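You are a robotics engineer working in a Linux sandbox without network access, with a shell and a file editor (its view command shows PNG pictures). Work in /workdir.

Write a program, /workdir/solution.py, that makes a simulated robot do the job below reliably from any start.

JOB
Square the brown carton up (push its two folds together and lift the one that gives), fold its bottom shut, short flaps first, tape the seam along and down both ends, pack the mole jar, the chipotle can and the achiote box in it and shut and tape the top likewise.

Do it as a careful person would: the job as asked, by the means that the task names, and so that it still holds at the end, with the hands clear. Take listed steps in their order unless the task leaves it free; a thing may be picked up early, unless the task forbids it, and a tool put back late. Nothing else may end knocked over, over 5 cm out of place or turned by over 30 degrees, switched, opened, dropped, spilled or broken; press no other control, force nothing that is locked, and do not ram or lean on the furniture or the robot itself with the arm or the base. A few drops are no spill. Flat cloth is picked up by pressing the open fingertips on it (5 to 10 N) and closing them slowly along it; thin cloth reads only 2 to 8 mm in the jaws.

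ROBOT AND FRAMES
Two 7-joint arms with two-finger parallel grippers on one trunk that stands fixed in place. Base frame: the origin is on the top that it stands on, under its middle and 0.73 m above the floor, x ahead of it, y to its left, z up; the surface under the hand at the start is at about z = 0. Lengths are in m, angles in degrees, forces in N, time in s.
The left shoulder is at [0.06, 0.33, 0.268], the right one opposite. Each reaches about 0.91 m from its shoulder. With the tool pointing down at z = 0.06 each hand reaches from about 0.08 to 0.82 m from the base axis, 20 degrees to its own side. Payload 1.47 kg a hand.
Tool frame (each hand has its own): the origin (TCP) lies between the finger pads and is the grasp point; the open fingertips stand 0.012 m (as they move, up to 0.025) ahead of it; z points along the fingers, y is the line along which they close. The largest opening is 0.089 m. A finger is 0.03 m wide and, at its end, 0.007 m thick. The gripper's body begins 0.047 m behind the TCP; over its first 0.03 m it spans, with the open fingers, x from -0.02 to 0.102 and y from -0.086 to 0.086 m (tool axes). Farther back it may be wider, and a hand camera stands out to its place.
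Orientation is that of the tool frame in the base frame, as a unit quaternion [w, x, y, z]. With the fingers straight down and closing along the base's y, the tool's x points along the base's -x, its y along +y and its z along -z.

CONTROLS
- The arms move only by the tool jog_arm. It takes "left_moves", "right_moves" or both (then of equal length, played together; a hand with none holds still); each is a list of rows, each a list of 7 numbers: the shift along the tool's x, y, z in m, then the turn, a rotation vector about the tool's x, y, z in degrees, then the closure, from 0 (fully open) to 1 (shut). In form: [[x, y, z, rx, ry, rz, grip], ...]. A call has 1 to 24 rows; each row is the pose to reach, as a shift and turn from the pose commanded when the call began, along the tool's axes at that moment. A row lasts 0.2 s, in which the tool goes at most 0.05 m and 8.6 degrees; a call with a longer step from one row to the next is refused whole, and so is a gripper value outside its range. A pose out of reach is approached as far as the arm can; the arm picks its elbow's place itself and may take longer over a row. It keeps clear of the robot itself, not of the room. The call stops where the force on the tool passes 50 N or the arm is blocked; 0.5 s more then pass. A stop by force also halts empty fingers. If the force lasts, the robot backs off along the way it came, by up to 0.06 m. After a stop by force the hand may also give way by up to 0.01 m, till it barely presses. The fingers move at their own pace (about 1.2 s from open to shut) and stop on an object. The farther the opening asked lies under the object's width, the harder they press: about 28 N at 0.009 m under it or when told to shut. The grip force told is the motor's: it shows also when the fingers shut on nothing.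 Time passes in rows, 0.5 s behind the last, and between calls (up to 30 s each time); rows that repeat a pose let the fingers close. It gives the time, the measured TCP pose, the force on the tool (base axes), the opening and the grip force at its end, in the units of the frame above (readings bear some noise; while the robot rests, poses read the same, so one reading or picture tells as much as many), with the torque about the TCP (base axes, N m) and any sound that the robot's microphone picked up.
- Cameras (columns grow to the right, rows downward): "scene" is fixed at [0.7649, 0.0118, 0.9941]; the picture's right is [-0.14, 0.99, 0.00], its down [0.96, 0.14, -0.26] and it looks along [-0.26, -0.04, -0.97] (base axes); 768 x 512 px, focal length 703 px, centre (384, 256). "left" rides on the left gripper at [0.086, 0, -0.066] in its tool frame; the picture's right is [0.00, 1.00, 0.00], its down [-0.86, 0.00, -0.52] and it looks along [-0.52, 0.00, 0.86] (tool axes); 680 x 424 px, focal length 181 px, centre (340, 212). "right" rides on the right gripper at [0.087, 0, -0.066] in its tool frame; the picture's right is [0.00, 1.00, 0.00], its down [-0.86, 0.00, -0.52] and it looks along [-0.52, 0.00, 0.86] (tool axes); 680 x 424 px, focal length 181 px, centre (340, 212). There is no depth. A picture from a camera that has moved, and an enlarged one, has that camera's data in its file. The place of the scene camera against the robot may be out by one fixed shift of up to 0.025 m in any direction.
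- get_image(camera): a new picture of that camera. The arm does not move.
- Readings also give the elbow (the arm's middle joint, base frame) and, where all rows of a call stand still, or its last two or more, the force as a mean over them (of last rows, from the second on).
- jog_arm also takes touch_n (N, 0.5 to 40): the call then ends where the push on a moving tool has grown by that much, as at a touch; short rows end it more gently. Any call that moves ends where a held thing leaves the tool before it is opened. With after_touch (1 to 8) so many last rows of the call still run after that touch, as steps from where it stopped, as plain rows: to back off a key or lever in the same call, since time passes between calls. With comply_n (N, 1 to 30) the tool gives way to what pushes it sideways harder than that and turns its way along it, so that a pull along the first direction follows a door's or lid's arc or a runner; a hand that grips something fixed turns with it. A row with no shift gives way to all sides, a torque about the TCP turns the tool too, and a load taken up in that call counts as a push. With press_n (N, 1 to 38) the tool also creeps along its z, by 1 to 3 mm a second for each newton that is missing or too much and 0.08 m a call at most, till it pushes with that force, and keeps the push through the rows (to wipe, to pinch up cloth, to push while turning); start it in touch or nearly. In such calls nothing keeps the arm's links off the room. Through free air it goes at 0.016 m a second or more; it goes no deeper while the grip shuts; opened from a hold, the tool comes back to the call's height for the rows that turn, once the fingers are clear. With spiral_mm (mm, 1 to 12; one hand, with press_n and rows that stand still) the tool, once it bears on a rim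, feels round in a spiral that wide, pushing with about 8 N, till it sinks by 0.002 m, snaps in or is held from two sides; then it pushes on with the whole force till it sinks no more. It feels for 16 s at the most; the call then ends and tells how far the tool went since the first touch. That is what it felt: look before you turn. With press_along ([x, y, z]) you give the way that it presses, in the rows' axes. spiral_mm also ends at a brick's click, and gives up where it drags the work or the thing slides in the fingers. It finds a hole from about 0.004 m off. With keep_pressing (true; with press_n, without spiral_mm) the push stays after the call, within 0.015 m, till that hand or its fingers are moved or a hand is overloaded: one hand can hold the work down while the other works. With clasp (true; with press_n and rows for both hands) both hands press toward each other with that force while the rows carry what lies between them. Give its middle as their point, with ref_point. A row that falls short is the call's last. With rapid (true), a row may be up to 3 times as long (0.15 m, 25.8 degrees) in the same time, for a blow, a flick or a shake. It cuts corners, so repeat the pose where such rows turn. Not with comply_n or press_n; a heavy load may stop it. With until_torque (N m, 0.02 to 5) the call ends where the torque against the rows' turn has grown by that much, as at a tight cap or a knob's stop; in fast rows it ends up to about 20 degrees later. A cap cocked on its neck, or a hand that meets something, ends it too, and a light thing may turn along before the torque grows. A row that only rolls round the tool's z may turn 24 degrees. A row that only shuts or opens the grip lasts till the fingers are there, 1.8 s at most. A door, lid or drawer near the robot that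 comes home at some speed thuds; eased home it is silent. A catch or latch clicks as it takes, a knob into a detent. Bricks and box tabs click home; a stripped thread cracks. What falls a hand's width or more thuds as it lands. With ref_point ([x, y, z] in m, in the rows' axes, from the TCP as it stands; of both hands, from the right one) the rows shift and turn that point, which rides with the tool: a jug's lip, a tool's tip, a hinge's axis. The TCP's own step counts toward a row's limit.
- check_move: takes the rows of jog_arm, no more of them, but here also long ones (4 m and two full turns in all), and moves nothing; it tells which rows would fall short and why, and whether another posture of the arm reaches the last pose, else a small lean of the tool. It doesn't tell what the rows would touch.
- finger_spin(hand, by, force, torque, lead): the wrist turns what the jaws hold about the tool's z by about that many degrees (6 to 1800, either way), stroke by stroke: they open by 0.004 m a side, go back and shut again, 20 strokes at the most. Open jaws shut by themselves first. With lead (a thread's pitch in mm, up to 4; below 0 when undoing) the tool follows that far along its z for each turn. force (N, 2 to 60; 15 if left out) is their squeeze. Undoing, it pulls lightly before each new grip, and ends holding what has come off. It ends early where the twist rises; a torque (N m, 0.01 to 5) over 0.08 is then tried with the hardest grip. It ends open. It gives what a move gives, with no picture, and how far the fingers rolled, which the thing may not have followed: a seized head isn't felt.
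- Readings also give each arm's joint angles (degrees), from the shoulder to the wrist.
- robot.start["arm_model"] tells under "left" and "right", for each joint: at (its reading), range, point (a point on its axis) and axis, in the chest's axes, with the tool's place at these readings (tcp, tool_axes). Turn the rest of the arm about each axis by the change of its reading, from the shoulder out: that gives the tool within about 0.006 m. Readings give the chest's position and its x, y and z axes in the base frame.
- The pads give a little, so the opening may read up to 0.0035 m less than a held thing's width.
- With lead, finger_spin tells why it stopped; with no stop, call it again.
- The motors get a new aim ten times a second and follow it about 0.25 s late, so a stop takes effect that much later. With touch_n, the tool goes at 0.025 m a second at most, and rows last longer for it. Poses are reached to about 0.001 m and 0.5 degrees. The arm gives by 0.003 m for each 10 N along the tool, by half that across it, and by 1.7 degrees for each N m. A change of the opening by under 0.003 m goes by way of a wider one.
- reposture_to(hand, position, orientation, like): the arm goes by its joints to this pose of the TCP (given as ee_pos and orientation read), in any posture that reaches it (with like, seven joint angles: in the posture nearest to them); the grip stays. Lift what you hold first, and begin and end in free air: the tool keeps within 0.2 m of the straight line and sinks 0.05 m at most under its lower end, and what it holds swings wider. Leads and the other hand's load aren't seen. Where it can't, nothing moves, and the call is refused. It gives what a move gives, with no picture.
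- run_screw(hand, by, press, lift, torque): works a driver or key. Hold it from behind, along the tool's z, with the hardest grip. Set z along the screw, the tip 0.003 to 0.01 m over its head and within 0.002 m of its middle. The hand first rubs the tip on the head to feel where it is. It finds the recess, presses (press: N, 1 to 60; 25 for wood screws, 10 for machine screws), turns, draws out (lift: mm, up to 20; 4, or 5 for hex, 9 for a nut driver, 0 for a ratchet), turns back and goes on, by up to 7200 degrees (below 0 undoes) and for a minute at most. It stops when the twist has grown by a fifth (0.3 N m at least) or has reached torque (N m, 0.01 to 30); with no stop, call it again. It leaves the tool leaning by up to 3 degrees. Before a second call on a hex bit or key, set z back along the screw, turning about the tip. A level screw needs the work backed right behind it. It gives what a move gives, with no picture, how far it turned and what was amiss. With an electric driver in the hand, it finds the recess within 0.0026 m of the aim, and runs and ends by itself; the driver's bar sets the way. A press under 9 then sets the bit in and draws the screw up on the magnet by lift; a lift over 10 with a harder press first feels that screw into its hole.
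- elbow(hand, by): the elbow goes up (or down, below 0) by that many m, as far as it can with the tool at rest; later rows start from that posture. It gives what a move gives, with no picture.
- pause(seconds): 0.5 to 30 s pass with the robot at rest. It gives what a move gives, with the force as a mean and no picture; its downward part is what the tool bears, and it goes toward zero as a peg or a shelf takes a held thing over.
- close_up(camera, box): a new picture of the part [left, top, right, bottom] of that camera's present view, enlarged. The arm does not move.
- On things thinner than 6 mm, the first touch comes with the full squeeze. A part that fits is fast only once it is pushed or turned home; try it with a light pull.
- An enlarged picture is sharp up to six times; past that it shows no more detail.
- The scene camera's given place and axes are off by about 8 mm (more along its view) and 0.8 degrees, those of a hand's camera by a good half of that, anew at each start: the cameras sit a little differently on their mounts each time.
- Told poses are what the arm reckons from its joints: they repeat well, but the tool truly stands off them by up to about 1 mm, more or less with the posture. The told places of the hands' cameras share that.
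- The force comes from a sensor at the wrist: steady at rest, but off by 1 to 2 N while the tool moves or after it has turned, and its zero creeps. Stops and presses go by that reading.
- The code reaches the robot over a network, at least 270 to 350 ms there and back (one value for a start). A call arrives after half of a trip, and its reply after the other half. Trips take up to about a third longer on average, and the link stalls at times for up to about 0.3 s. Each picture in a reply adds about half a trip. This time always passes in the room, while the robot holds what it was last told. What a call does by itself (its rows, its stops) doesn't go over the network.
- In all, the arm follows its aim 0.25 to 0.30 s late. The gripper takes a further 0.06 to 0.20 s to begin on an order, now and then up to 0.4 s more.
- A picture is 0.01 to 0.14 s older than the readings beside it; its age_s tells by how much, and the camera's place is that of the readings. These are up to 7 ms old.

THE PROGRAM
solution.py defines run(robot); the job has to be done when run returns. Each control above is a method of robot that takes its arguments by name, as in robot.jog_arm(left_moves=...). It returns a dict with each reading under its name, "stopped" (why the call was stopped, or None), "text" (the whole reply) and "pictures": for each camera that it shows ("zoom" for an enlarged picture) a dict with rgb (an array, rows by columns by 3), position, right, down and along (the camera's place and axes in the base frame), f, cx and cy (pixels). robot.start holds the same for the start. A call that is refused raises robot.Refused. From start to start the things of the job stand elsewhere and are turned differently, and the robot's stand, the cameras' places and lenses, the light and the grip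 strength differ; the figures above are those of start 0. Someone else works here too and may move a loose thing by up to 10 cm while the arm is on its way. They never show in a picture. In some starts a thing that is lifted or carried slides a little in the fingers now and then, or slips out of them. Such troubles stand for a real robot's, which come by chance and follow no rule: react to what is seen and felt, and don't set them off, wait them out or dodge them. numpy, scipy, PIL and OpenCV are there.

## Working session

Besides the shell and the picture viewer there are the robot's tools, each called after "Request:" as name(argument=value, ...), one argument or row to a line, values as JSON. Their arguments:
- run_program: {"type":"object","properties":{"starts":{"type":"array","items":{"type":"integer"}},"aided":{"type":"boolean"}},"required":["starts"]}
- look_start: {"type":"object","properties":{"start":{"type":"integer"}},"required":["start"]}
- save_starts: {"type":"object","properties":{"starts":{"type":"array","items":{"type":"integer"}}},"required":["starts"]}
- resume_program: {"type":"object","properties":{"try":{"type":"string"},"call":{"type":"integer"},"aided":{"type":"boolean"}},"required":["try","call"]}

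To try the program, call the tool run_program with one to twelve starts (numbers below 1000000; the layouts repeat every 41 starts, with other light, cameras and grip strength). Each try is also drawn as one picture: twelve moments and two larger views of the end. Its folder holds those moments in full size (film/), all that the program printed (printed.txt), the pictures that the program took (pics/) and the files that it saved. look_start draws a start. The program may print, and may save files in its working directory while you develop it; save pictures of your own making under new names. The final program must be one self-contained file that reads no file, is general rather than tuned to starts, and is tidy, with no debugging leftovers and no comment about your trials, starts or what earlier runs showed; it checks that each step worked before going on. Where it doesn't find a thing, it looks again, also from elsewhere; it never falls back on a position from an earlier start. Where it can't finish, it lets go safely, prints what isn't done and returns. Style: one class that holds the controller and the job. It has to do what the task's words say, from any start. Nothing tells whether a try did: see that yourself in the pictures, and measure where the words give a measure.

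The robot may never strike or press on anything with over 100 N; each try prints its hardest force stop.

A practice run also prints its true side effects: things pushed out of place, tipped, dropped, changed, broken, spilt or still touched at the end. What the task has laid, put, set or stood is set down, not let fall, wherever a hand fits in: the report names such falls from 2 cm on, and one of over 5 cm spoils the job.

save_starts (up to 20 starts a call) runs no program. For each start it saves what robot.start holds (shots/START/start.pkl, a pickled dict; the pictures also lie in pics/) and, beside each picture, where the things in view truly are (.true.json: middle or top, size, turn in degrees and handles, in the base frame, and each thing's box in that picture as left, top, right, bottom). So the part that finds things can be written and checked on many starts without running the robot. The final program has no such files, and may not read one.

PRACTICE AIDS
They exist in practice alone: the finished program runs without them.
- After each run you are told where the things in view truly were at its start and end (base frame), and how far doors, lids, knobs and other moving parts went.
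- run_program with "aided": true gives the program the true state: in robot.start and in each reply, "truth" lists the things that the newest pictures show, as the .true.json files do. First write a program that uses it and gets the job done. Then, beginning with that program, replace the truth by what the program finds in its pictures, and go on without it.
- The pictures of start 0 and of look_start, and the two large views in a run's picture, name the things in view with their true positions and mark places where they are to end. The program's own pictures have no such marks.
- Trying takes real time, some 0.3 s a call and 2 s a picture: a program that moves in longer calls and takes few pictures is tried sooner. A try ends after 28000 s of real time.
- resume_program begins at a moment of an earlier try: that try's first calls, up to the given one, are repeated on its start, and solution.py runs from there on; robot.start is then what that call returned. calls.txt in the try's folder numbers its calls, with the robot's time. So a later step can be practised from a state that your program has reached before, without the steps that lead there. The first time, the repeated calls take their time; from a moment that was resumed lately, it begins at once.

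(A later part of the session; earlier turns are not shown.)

View /tmp/v0.png

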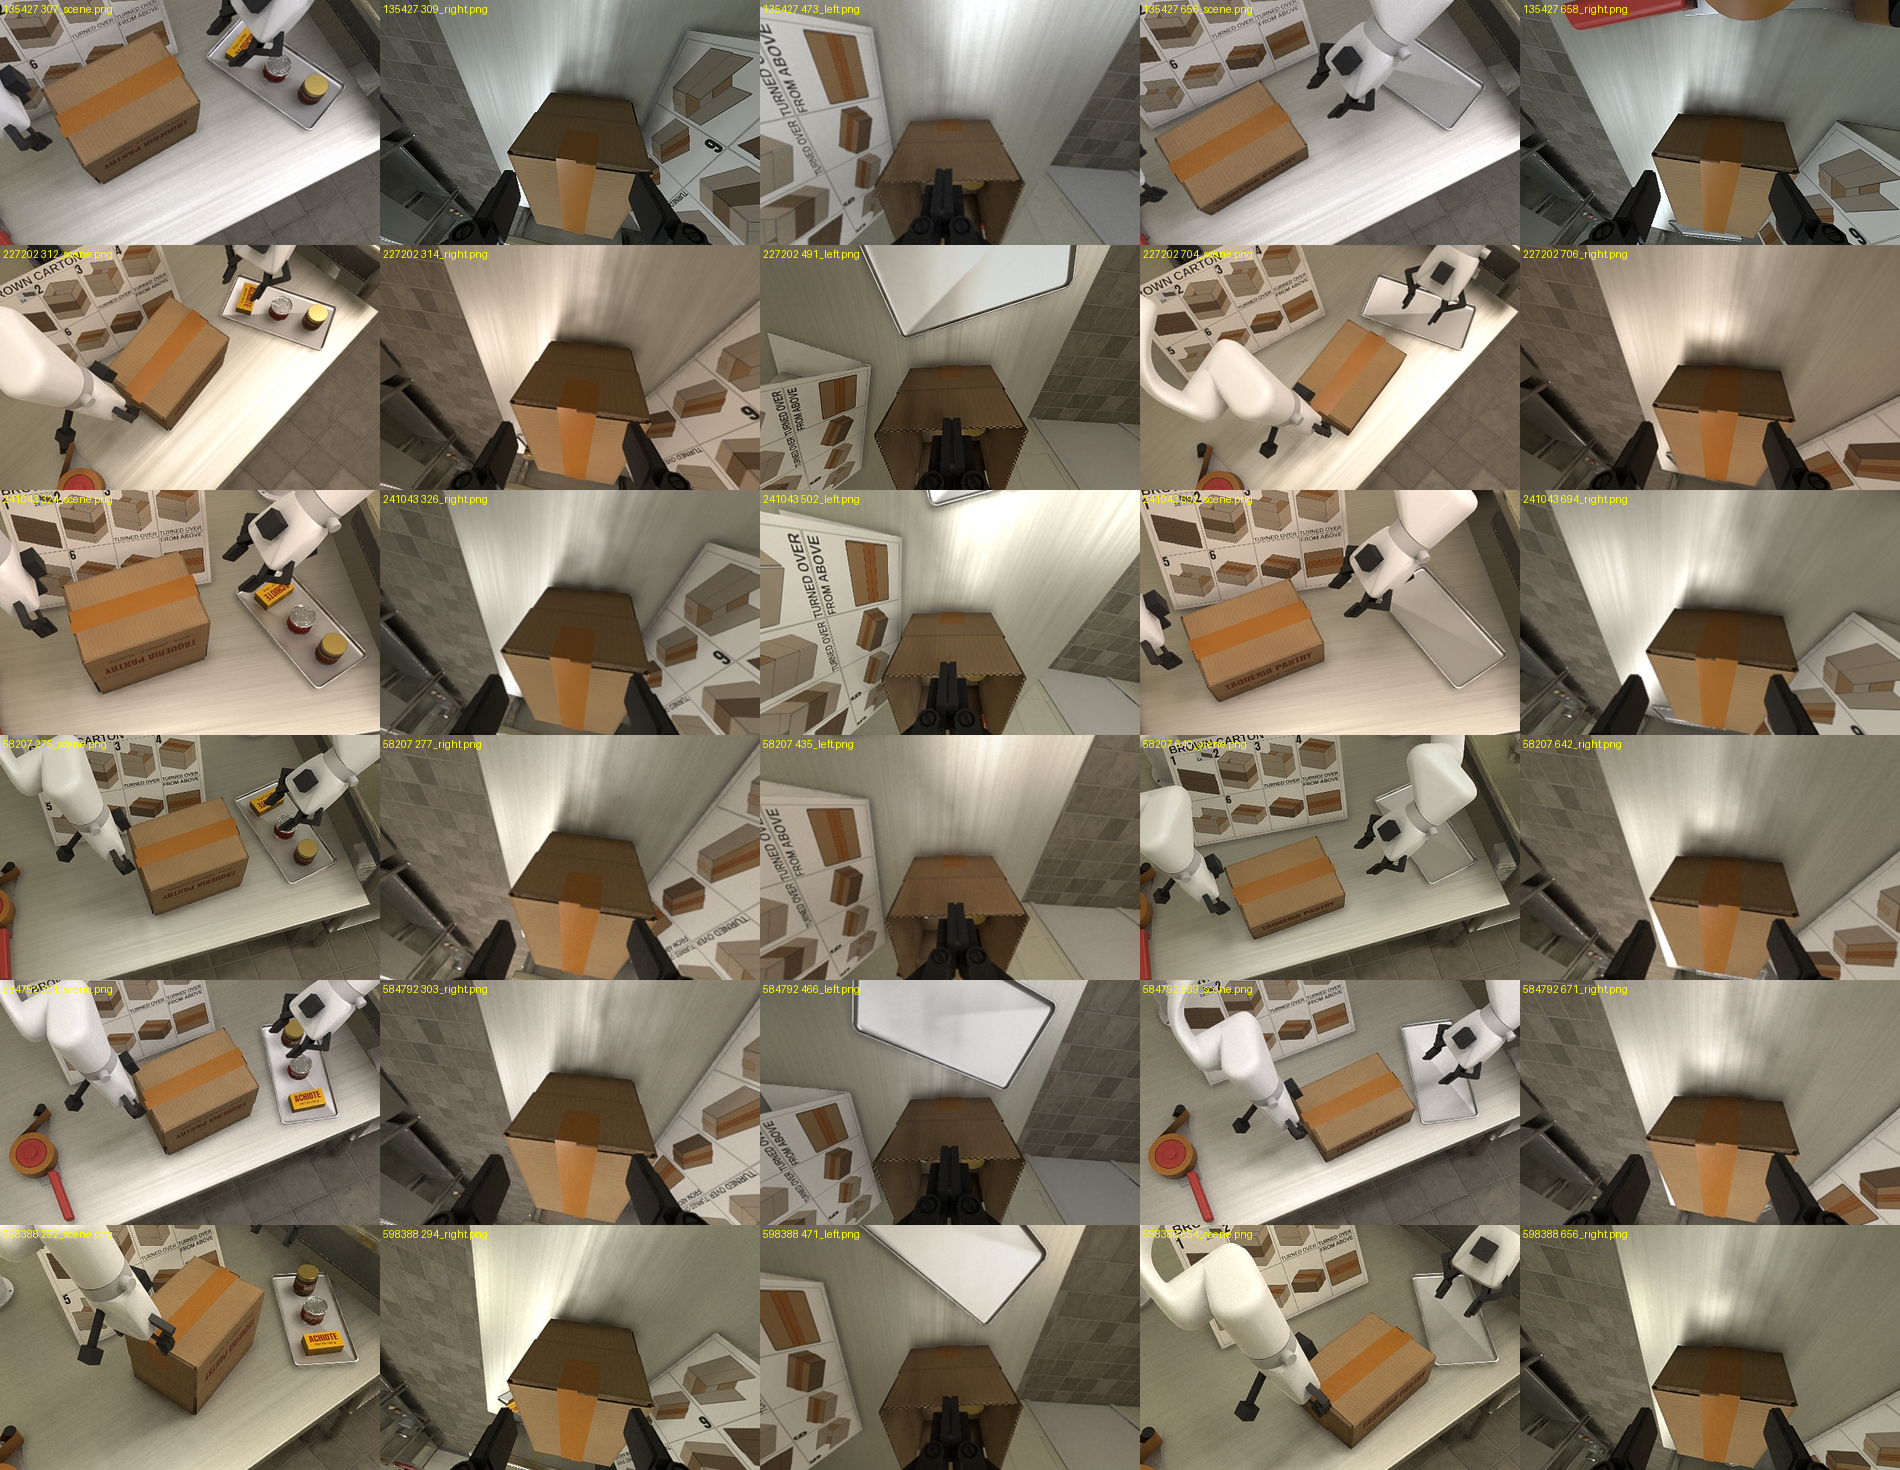

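View /tmp/v1.png

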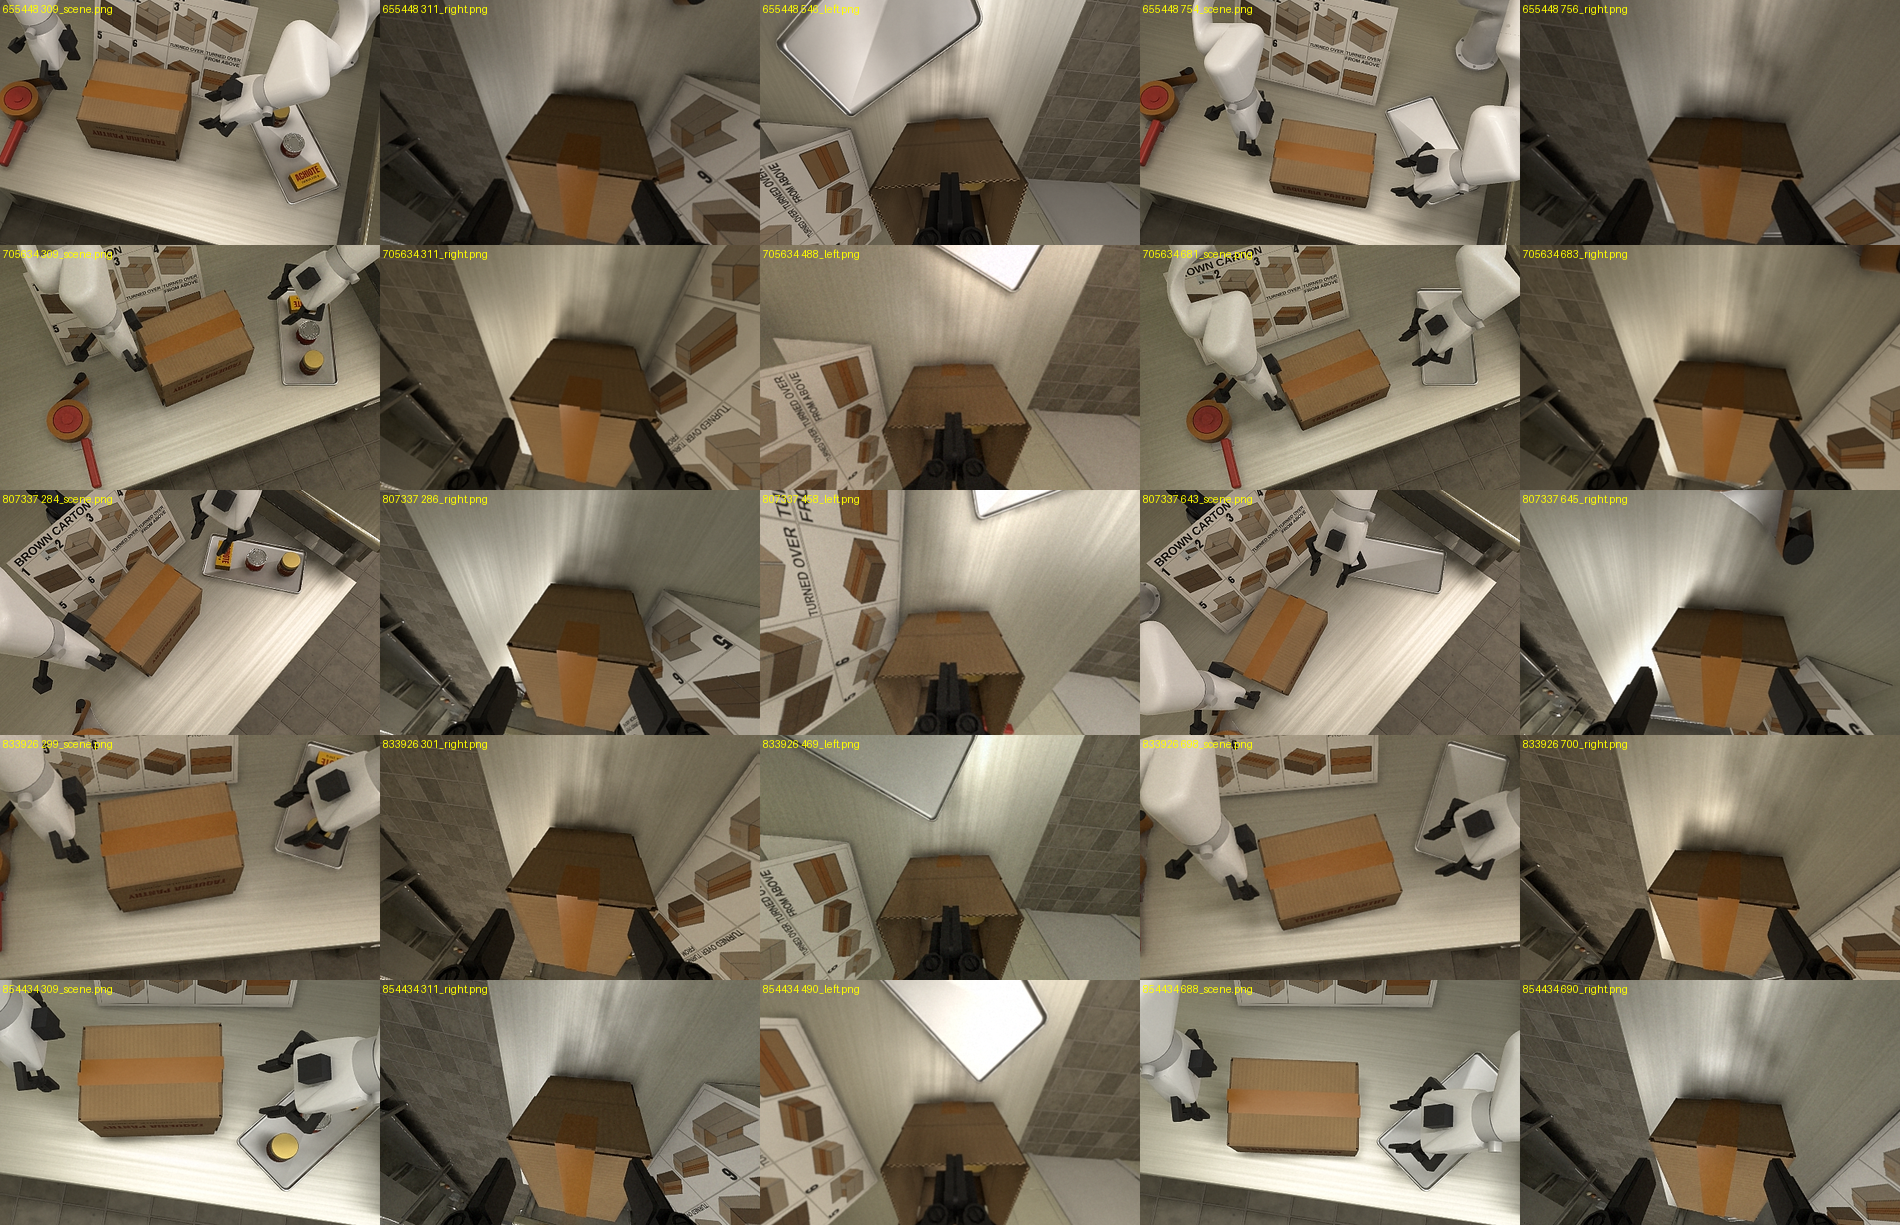

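```bash
cd /workdir; cat > /tmp/goods.py <<'E'
import glob,os
from PIL import Image,ImageDraw,ImageEnhance
fs=[]
for d in sorted(glob.glob('runs/075_*')):
    F=sorted(glob.glob(d+'/pics/*.png'),key=lambda f:int(os.path.basename(f).split('_')[0])); G=[]; last=-9
    for f in F:
        n,c=os.path.basename(f)[:-4].split('_'); n=int(n)
        if n>last+1 or c in G[-1]: G.append({})
        G[-1][c]=f; last=n
    K=[''.join(sorted(c[0] for c in g)) for g in G]
    if 'ls' not in K: continue
    b=len(K)-1-K[::-1].index('ls'); fs.append(G[b+2]['left'])
fs+=['runs/075_start655448/pics/%s_left.png'%n for n in (360,382,405,436)]
w,h=360,300; W=Image.new('RGB',(5*w,3*h))
for k,f in enumerate(fs):
    im=ImageEnhance.Brightness(Image.open(f).convert('RGB').crop((160,40,520,340))).enhance(1.3); ImageDraw.Draw(im).text((3,3),f[14:],fill=(255,255,0)); W.paste(im,(k%5*w,k//5*h))
W.save('/tmp/g.png')
E
python3 /tmp/goods.py; sed -n 140,160p runs/075_start614272/calls.txt | tr '\n' ';'; sed -n 1,84p src/f_pack.py
```

```text
140 267.2 s get_image;141 268.6 s jog_arm;142 271.9 s reposture_to;143 273.5 s jog_arm;144 273.8 s get_image;145 274.3 s get_image;146 276.0 s jog_arm;147 280.5 s jog_arm;148 282.3 s jog_arm;149 282.6 s get_image;150 285.1 s jog_arm;151 288.6 s jog_arm;152 291.4 s pause;153 292.4 s reposture_to;154 293.5 s jog_arm;155 295.1 s reposture_to;156 296.8 s reposture_to;157 299.2 s reposture_to;158 300.8 s jog_arm;159 301.1 s get_image;160 301.6 s get_image;    # ------------------------------------------------------------- packing

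    @staticmethod
    def goods_grasp(name, point, out, play, lean=None, roll=0):
        """The left hand at a thing that stands at a point, with its camera toward out and its fingers this much wider."""
        height, offset, usual = GRASPS[name]
        lean = usual if lean is None else lean
        return (point + offset * out + (height + 0.02 * abs(sin(roll))) * UP, rot(out, roll) @ frame(-UP * cos(lean) - out * sin(lean), out),
                1 - (WIDTHS[name] + play) / OPENING if play else 1.0)

    @staticmethod
    def berth(name, pose):
        """Where a thing is to stand, and the side for the hand's camera.

        The three stand in a row across the middle, where the short flaps pass them when they are creased."""
        middle, along, across = axes_of(pose, left=True)
        side = {"mole jar": 1, "chipotle can": -1}.get(name)
        return (middle + 0.054 * side * across, -side * across) if side else (middle + 0.009 * along, -along)

    def pick(self, name):
        def way(pose, option):
            roll, onward, turn = option
            grasp = self.goods_grasp(name, vec(*pose[:2], 0), rot(UP, turn + pose[2] * boxy) @ X, 0.024, roll=roll)
            return [grasp] + onward * [moved(grasp, 0.215 * UP), *(step["left"] for step in self.stow_way(name, self.pose["carton"]))]

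        boxy, toward = name == "achiote box", heading(self.berth(name, self.pose["carton"])[1])
        turns = (0, 180) if boxy else [toward + turn for turn in sorted(range(-180, 180, 20), key=abs)]
        self.take("left", name, way, list(product((0, 14, -14) if boxy else (0,), (1, 0), turns)))
        self.shift("left", 0.1 * UP, step=0.015)

    def stow_way(self, name, pose, _=None, play=0):
        """The way down into the carton. The box ends short of its berth, where the fingers have room beside it."""
        point, out = self.berth(name, pose)
        lean = GRASPS[name][2]
        track = (0.215, 0.018, 15 * (name == "mole jar")), (0.125, 0.014, 2), (0.085, 0.014, 2), (0.068, 0.003, lean), (0.026, 0, lean)
        if name == "achiote box":
            track = (0.215, -0.039, lean), (0.03, -0.039, lean)
        return [{"left": self.goods_grasp(name, point + off * out + rise * UP, out, play, tilt)} for rise, off, tilt in track]

    def leave_berth(self, name):
        """Lets go of a thing and takes the hand out of the carton."""
        steps = self.stow_way(name, self.pose["carton"], play=0.009)[::-1]
        print("set", self.aim["left"][0] - steps[0]["left"][0], self.force("left"))  # DEV
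        self.held.pop("left", None)
        self.grip("left", steps[0]["left"][2])
        self.move(steps, step=0.015, turn=4)
        self.go("left", moved(self.aim["left"], 0.02 * UP, 0.0))

    def seen_inside(self, name):
        """How far from its berth a thing's top is seen in the carton."""
        views, top = self.find("carton")[1:2], SHAPES[name][-1:]
        point, out = self.berth(name, self.pose["carton"])
        if name == "achiote box":
            views[0].hide(drum(0.032, 0.07, 0.074, self.berth("mole jar", self.pose["carton"])[0]))
        pose = search(views, top, *around((*point[:2], heading(out)), 0.09 if self.failures else 0.045, 0.015))
        self.report(name, pose, quality(views, top, pose)); print("berth", pose[:2] - point[:2])  # DEV
        if quality(views, top, pose) < 0.45:
            raise Trouble(f"the {name} is not to be seen in the carton")
        return vec(*pose[:2], 0) - point

    def nudge(self, name, off):
        """Grips a thing where it stands in the carton and slides it to its berth: the box in short hops."""
        hops = int(np.ceil(norm(off) / 0.021)) if name == "achiote box" else 1
        steps = self.stow_way(name, self.pose["carton"] + off / hops, play=0.012)
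        low = moved(steps[-1]["left"], -0.024 * UP)
        for step in steps:
            self.come_down(step)
        for _ in range(hops):
            self.grip("left", low[2])
            self.come_down({"left": low})
            self.grip("left", 1.0)
            self.shift("left", 0.002 * UP - off / hops, step=0.004, touch_n=6)
        self.leave_berth(name)

    def stow(self, name):
        self.set_for(PACKING, *((partial(self.stow_way, other), [None]) for other in GOODS if other in self.pose))
        self.pick(name)
        steps = self.approach("carton", partial(self.stow_way, name))[0]
        if not self.move(steps[1:], step=0.008, turn=3, touch_n=4):
            self.show("blocked")  # DEV
            raise Trouble(f"the {name} does not go in")
        if self.shift("left", -0.036 * UP, step=0.002, touch_n=4):
            raise Trouble(f"the {name} does not reach the bottom")
        self.leave_berth(name)
```

View /tmp/g.png

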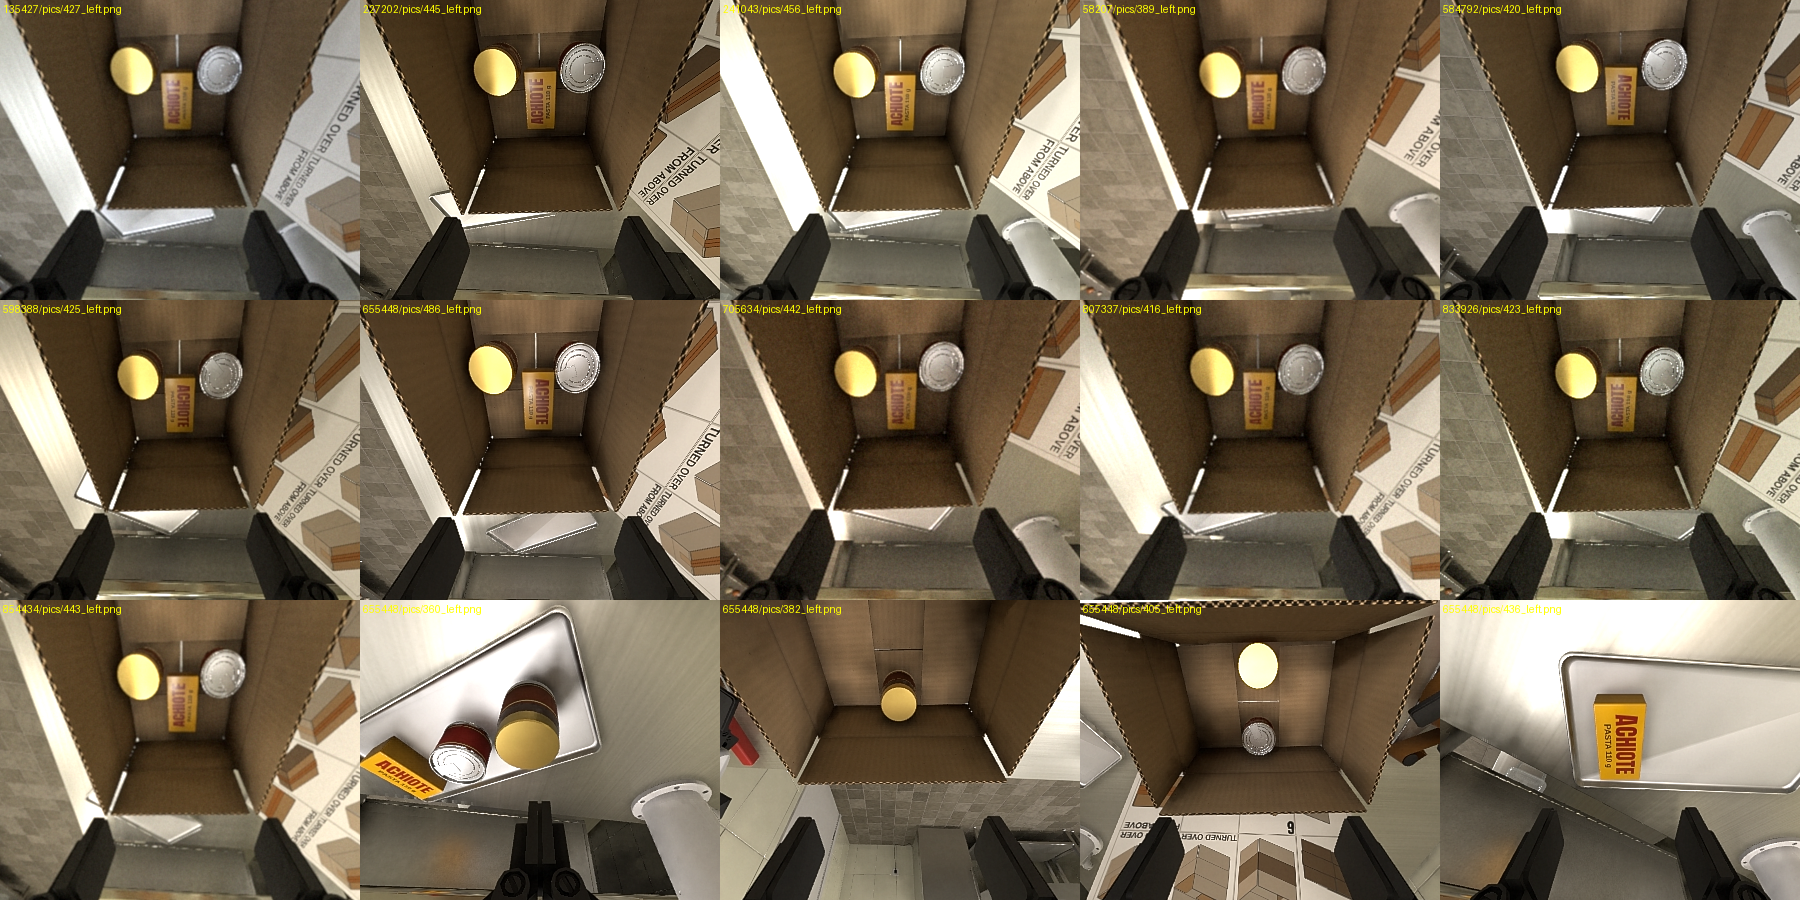

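View /workdir/runs/075_start614272/film.png

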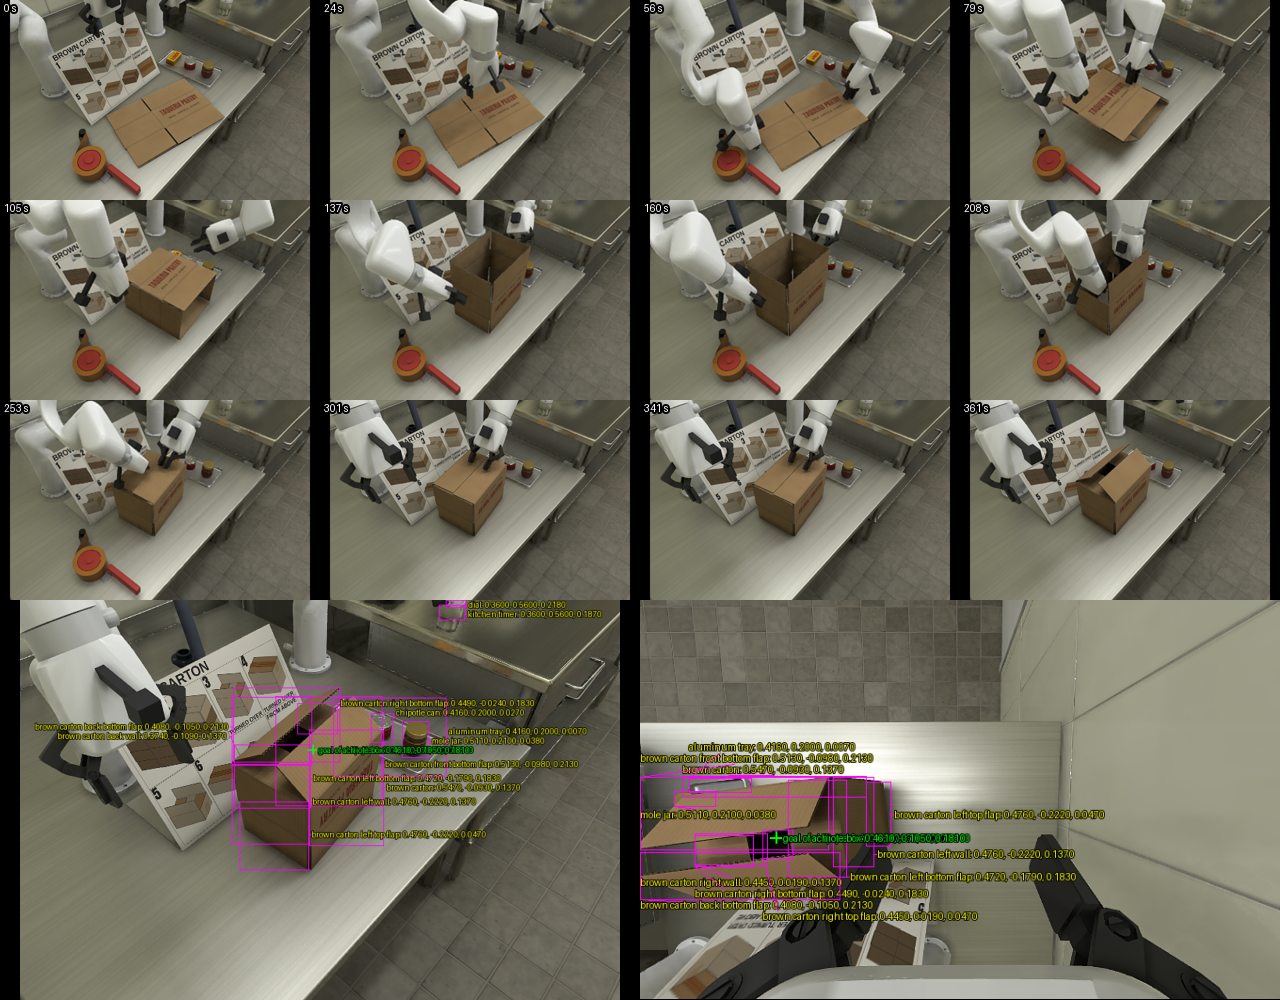

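```bash
cd /workdir; cmp solution.py runs/075_start227202/solution.py && echo identical; python3 dev/lint.py; grep -n "^import\|^from\|^class " solution.py; grep -n -i "start [0-9]\|trial\|layout\|earlier run\|debug\|pickle\|imwrite\|\.save(" solution.py
```

```text
identical
1807 lines; longest 149 prints 3 open( 0 DEV 0 truth 0
1:import re
2:from functools import partial
3:from itertools import product
4:from types import SimpleNamespace
6:import cv2
7:import numpy as np
8:from scipy import ndimage, optimize
9:from scipy.spatial.transform import Rotation
17:class Trouble(Exception):
148:class Arm:
306:class View:
488:class Packer:
```

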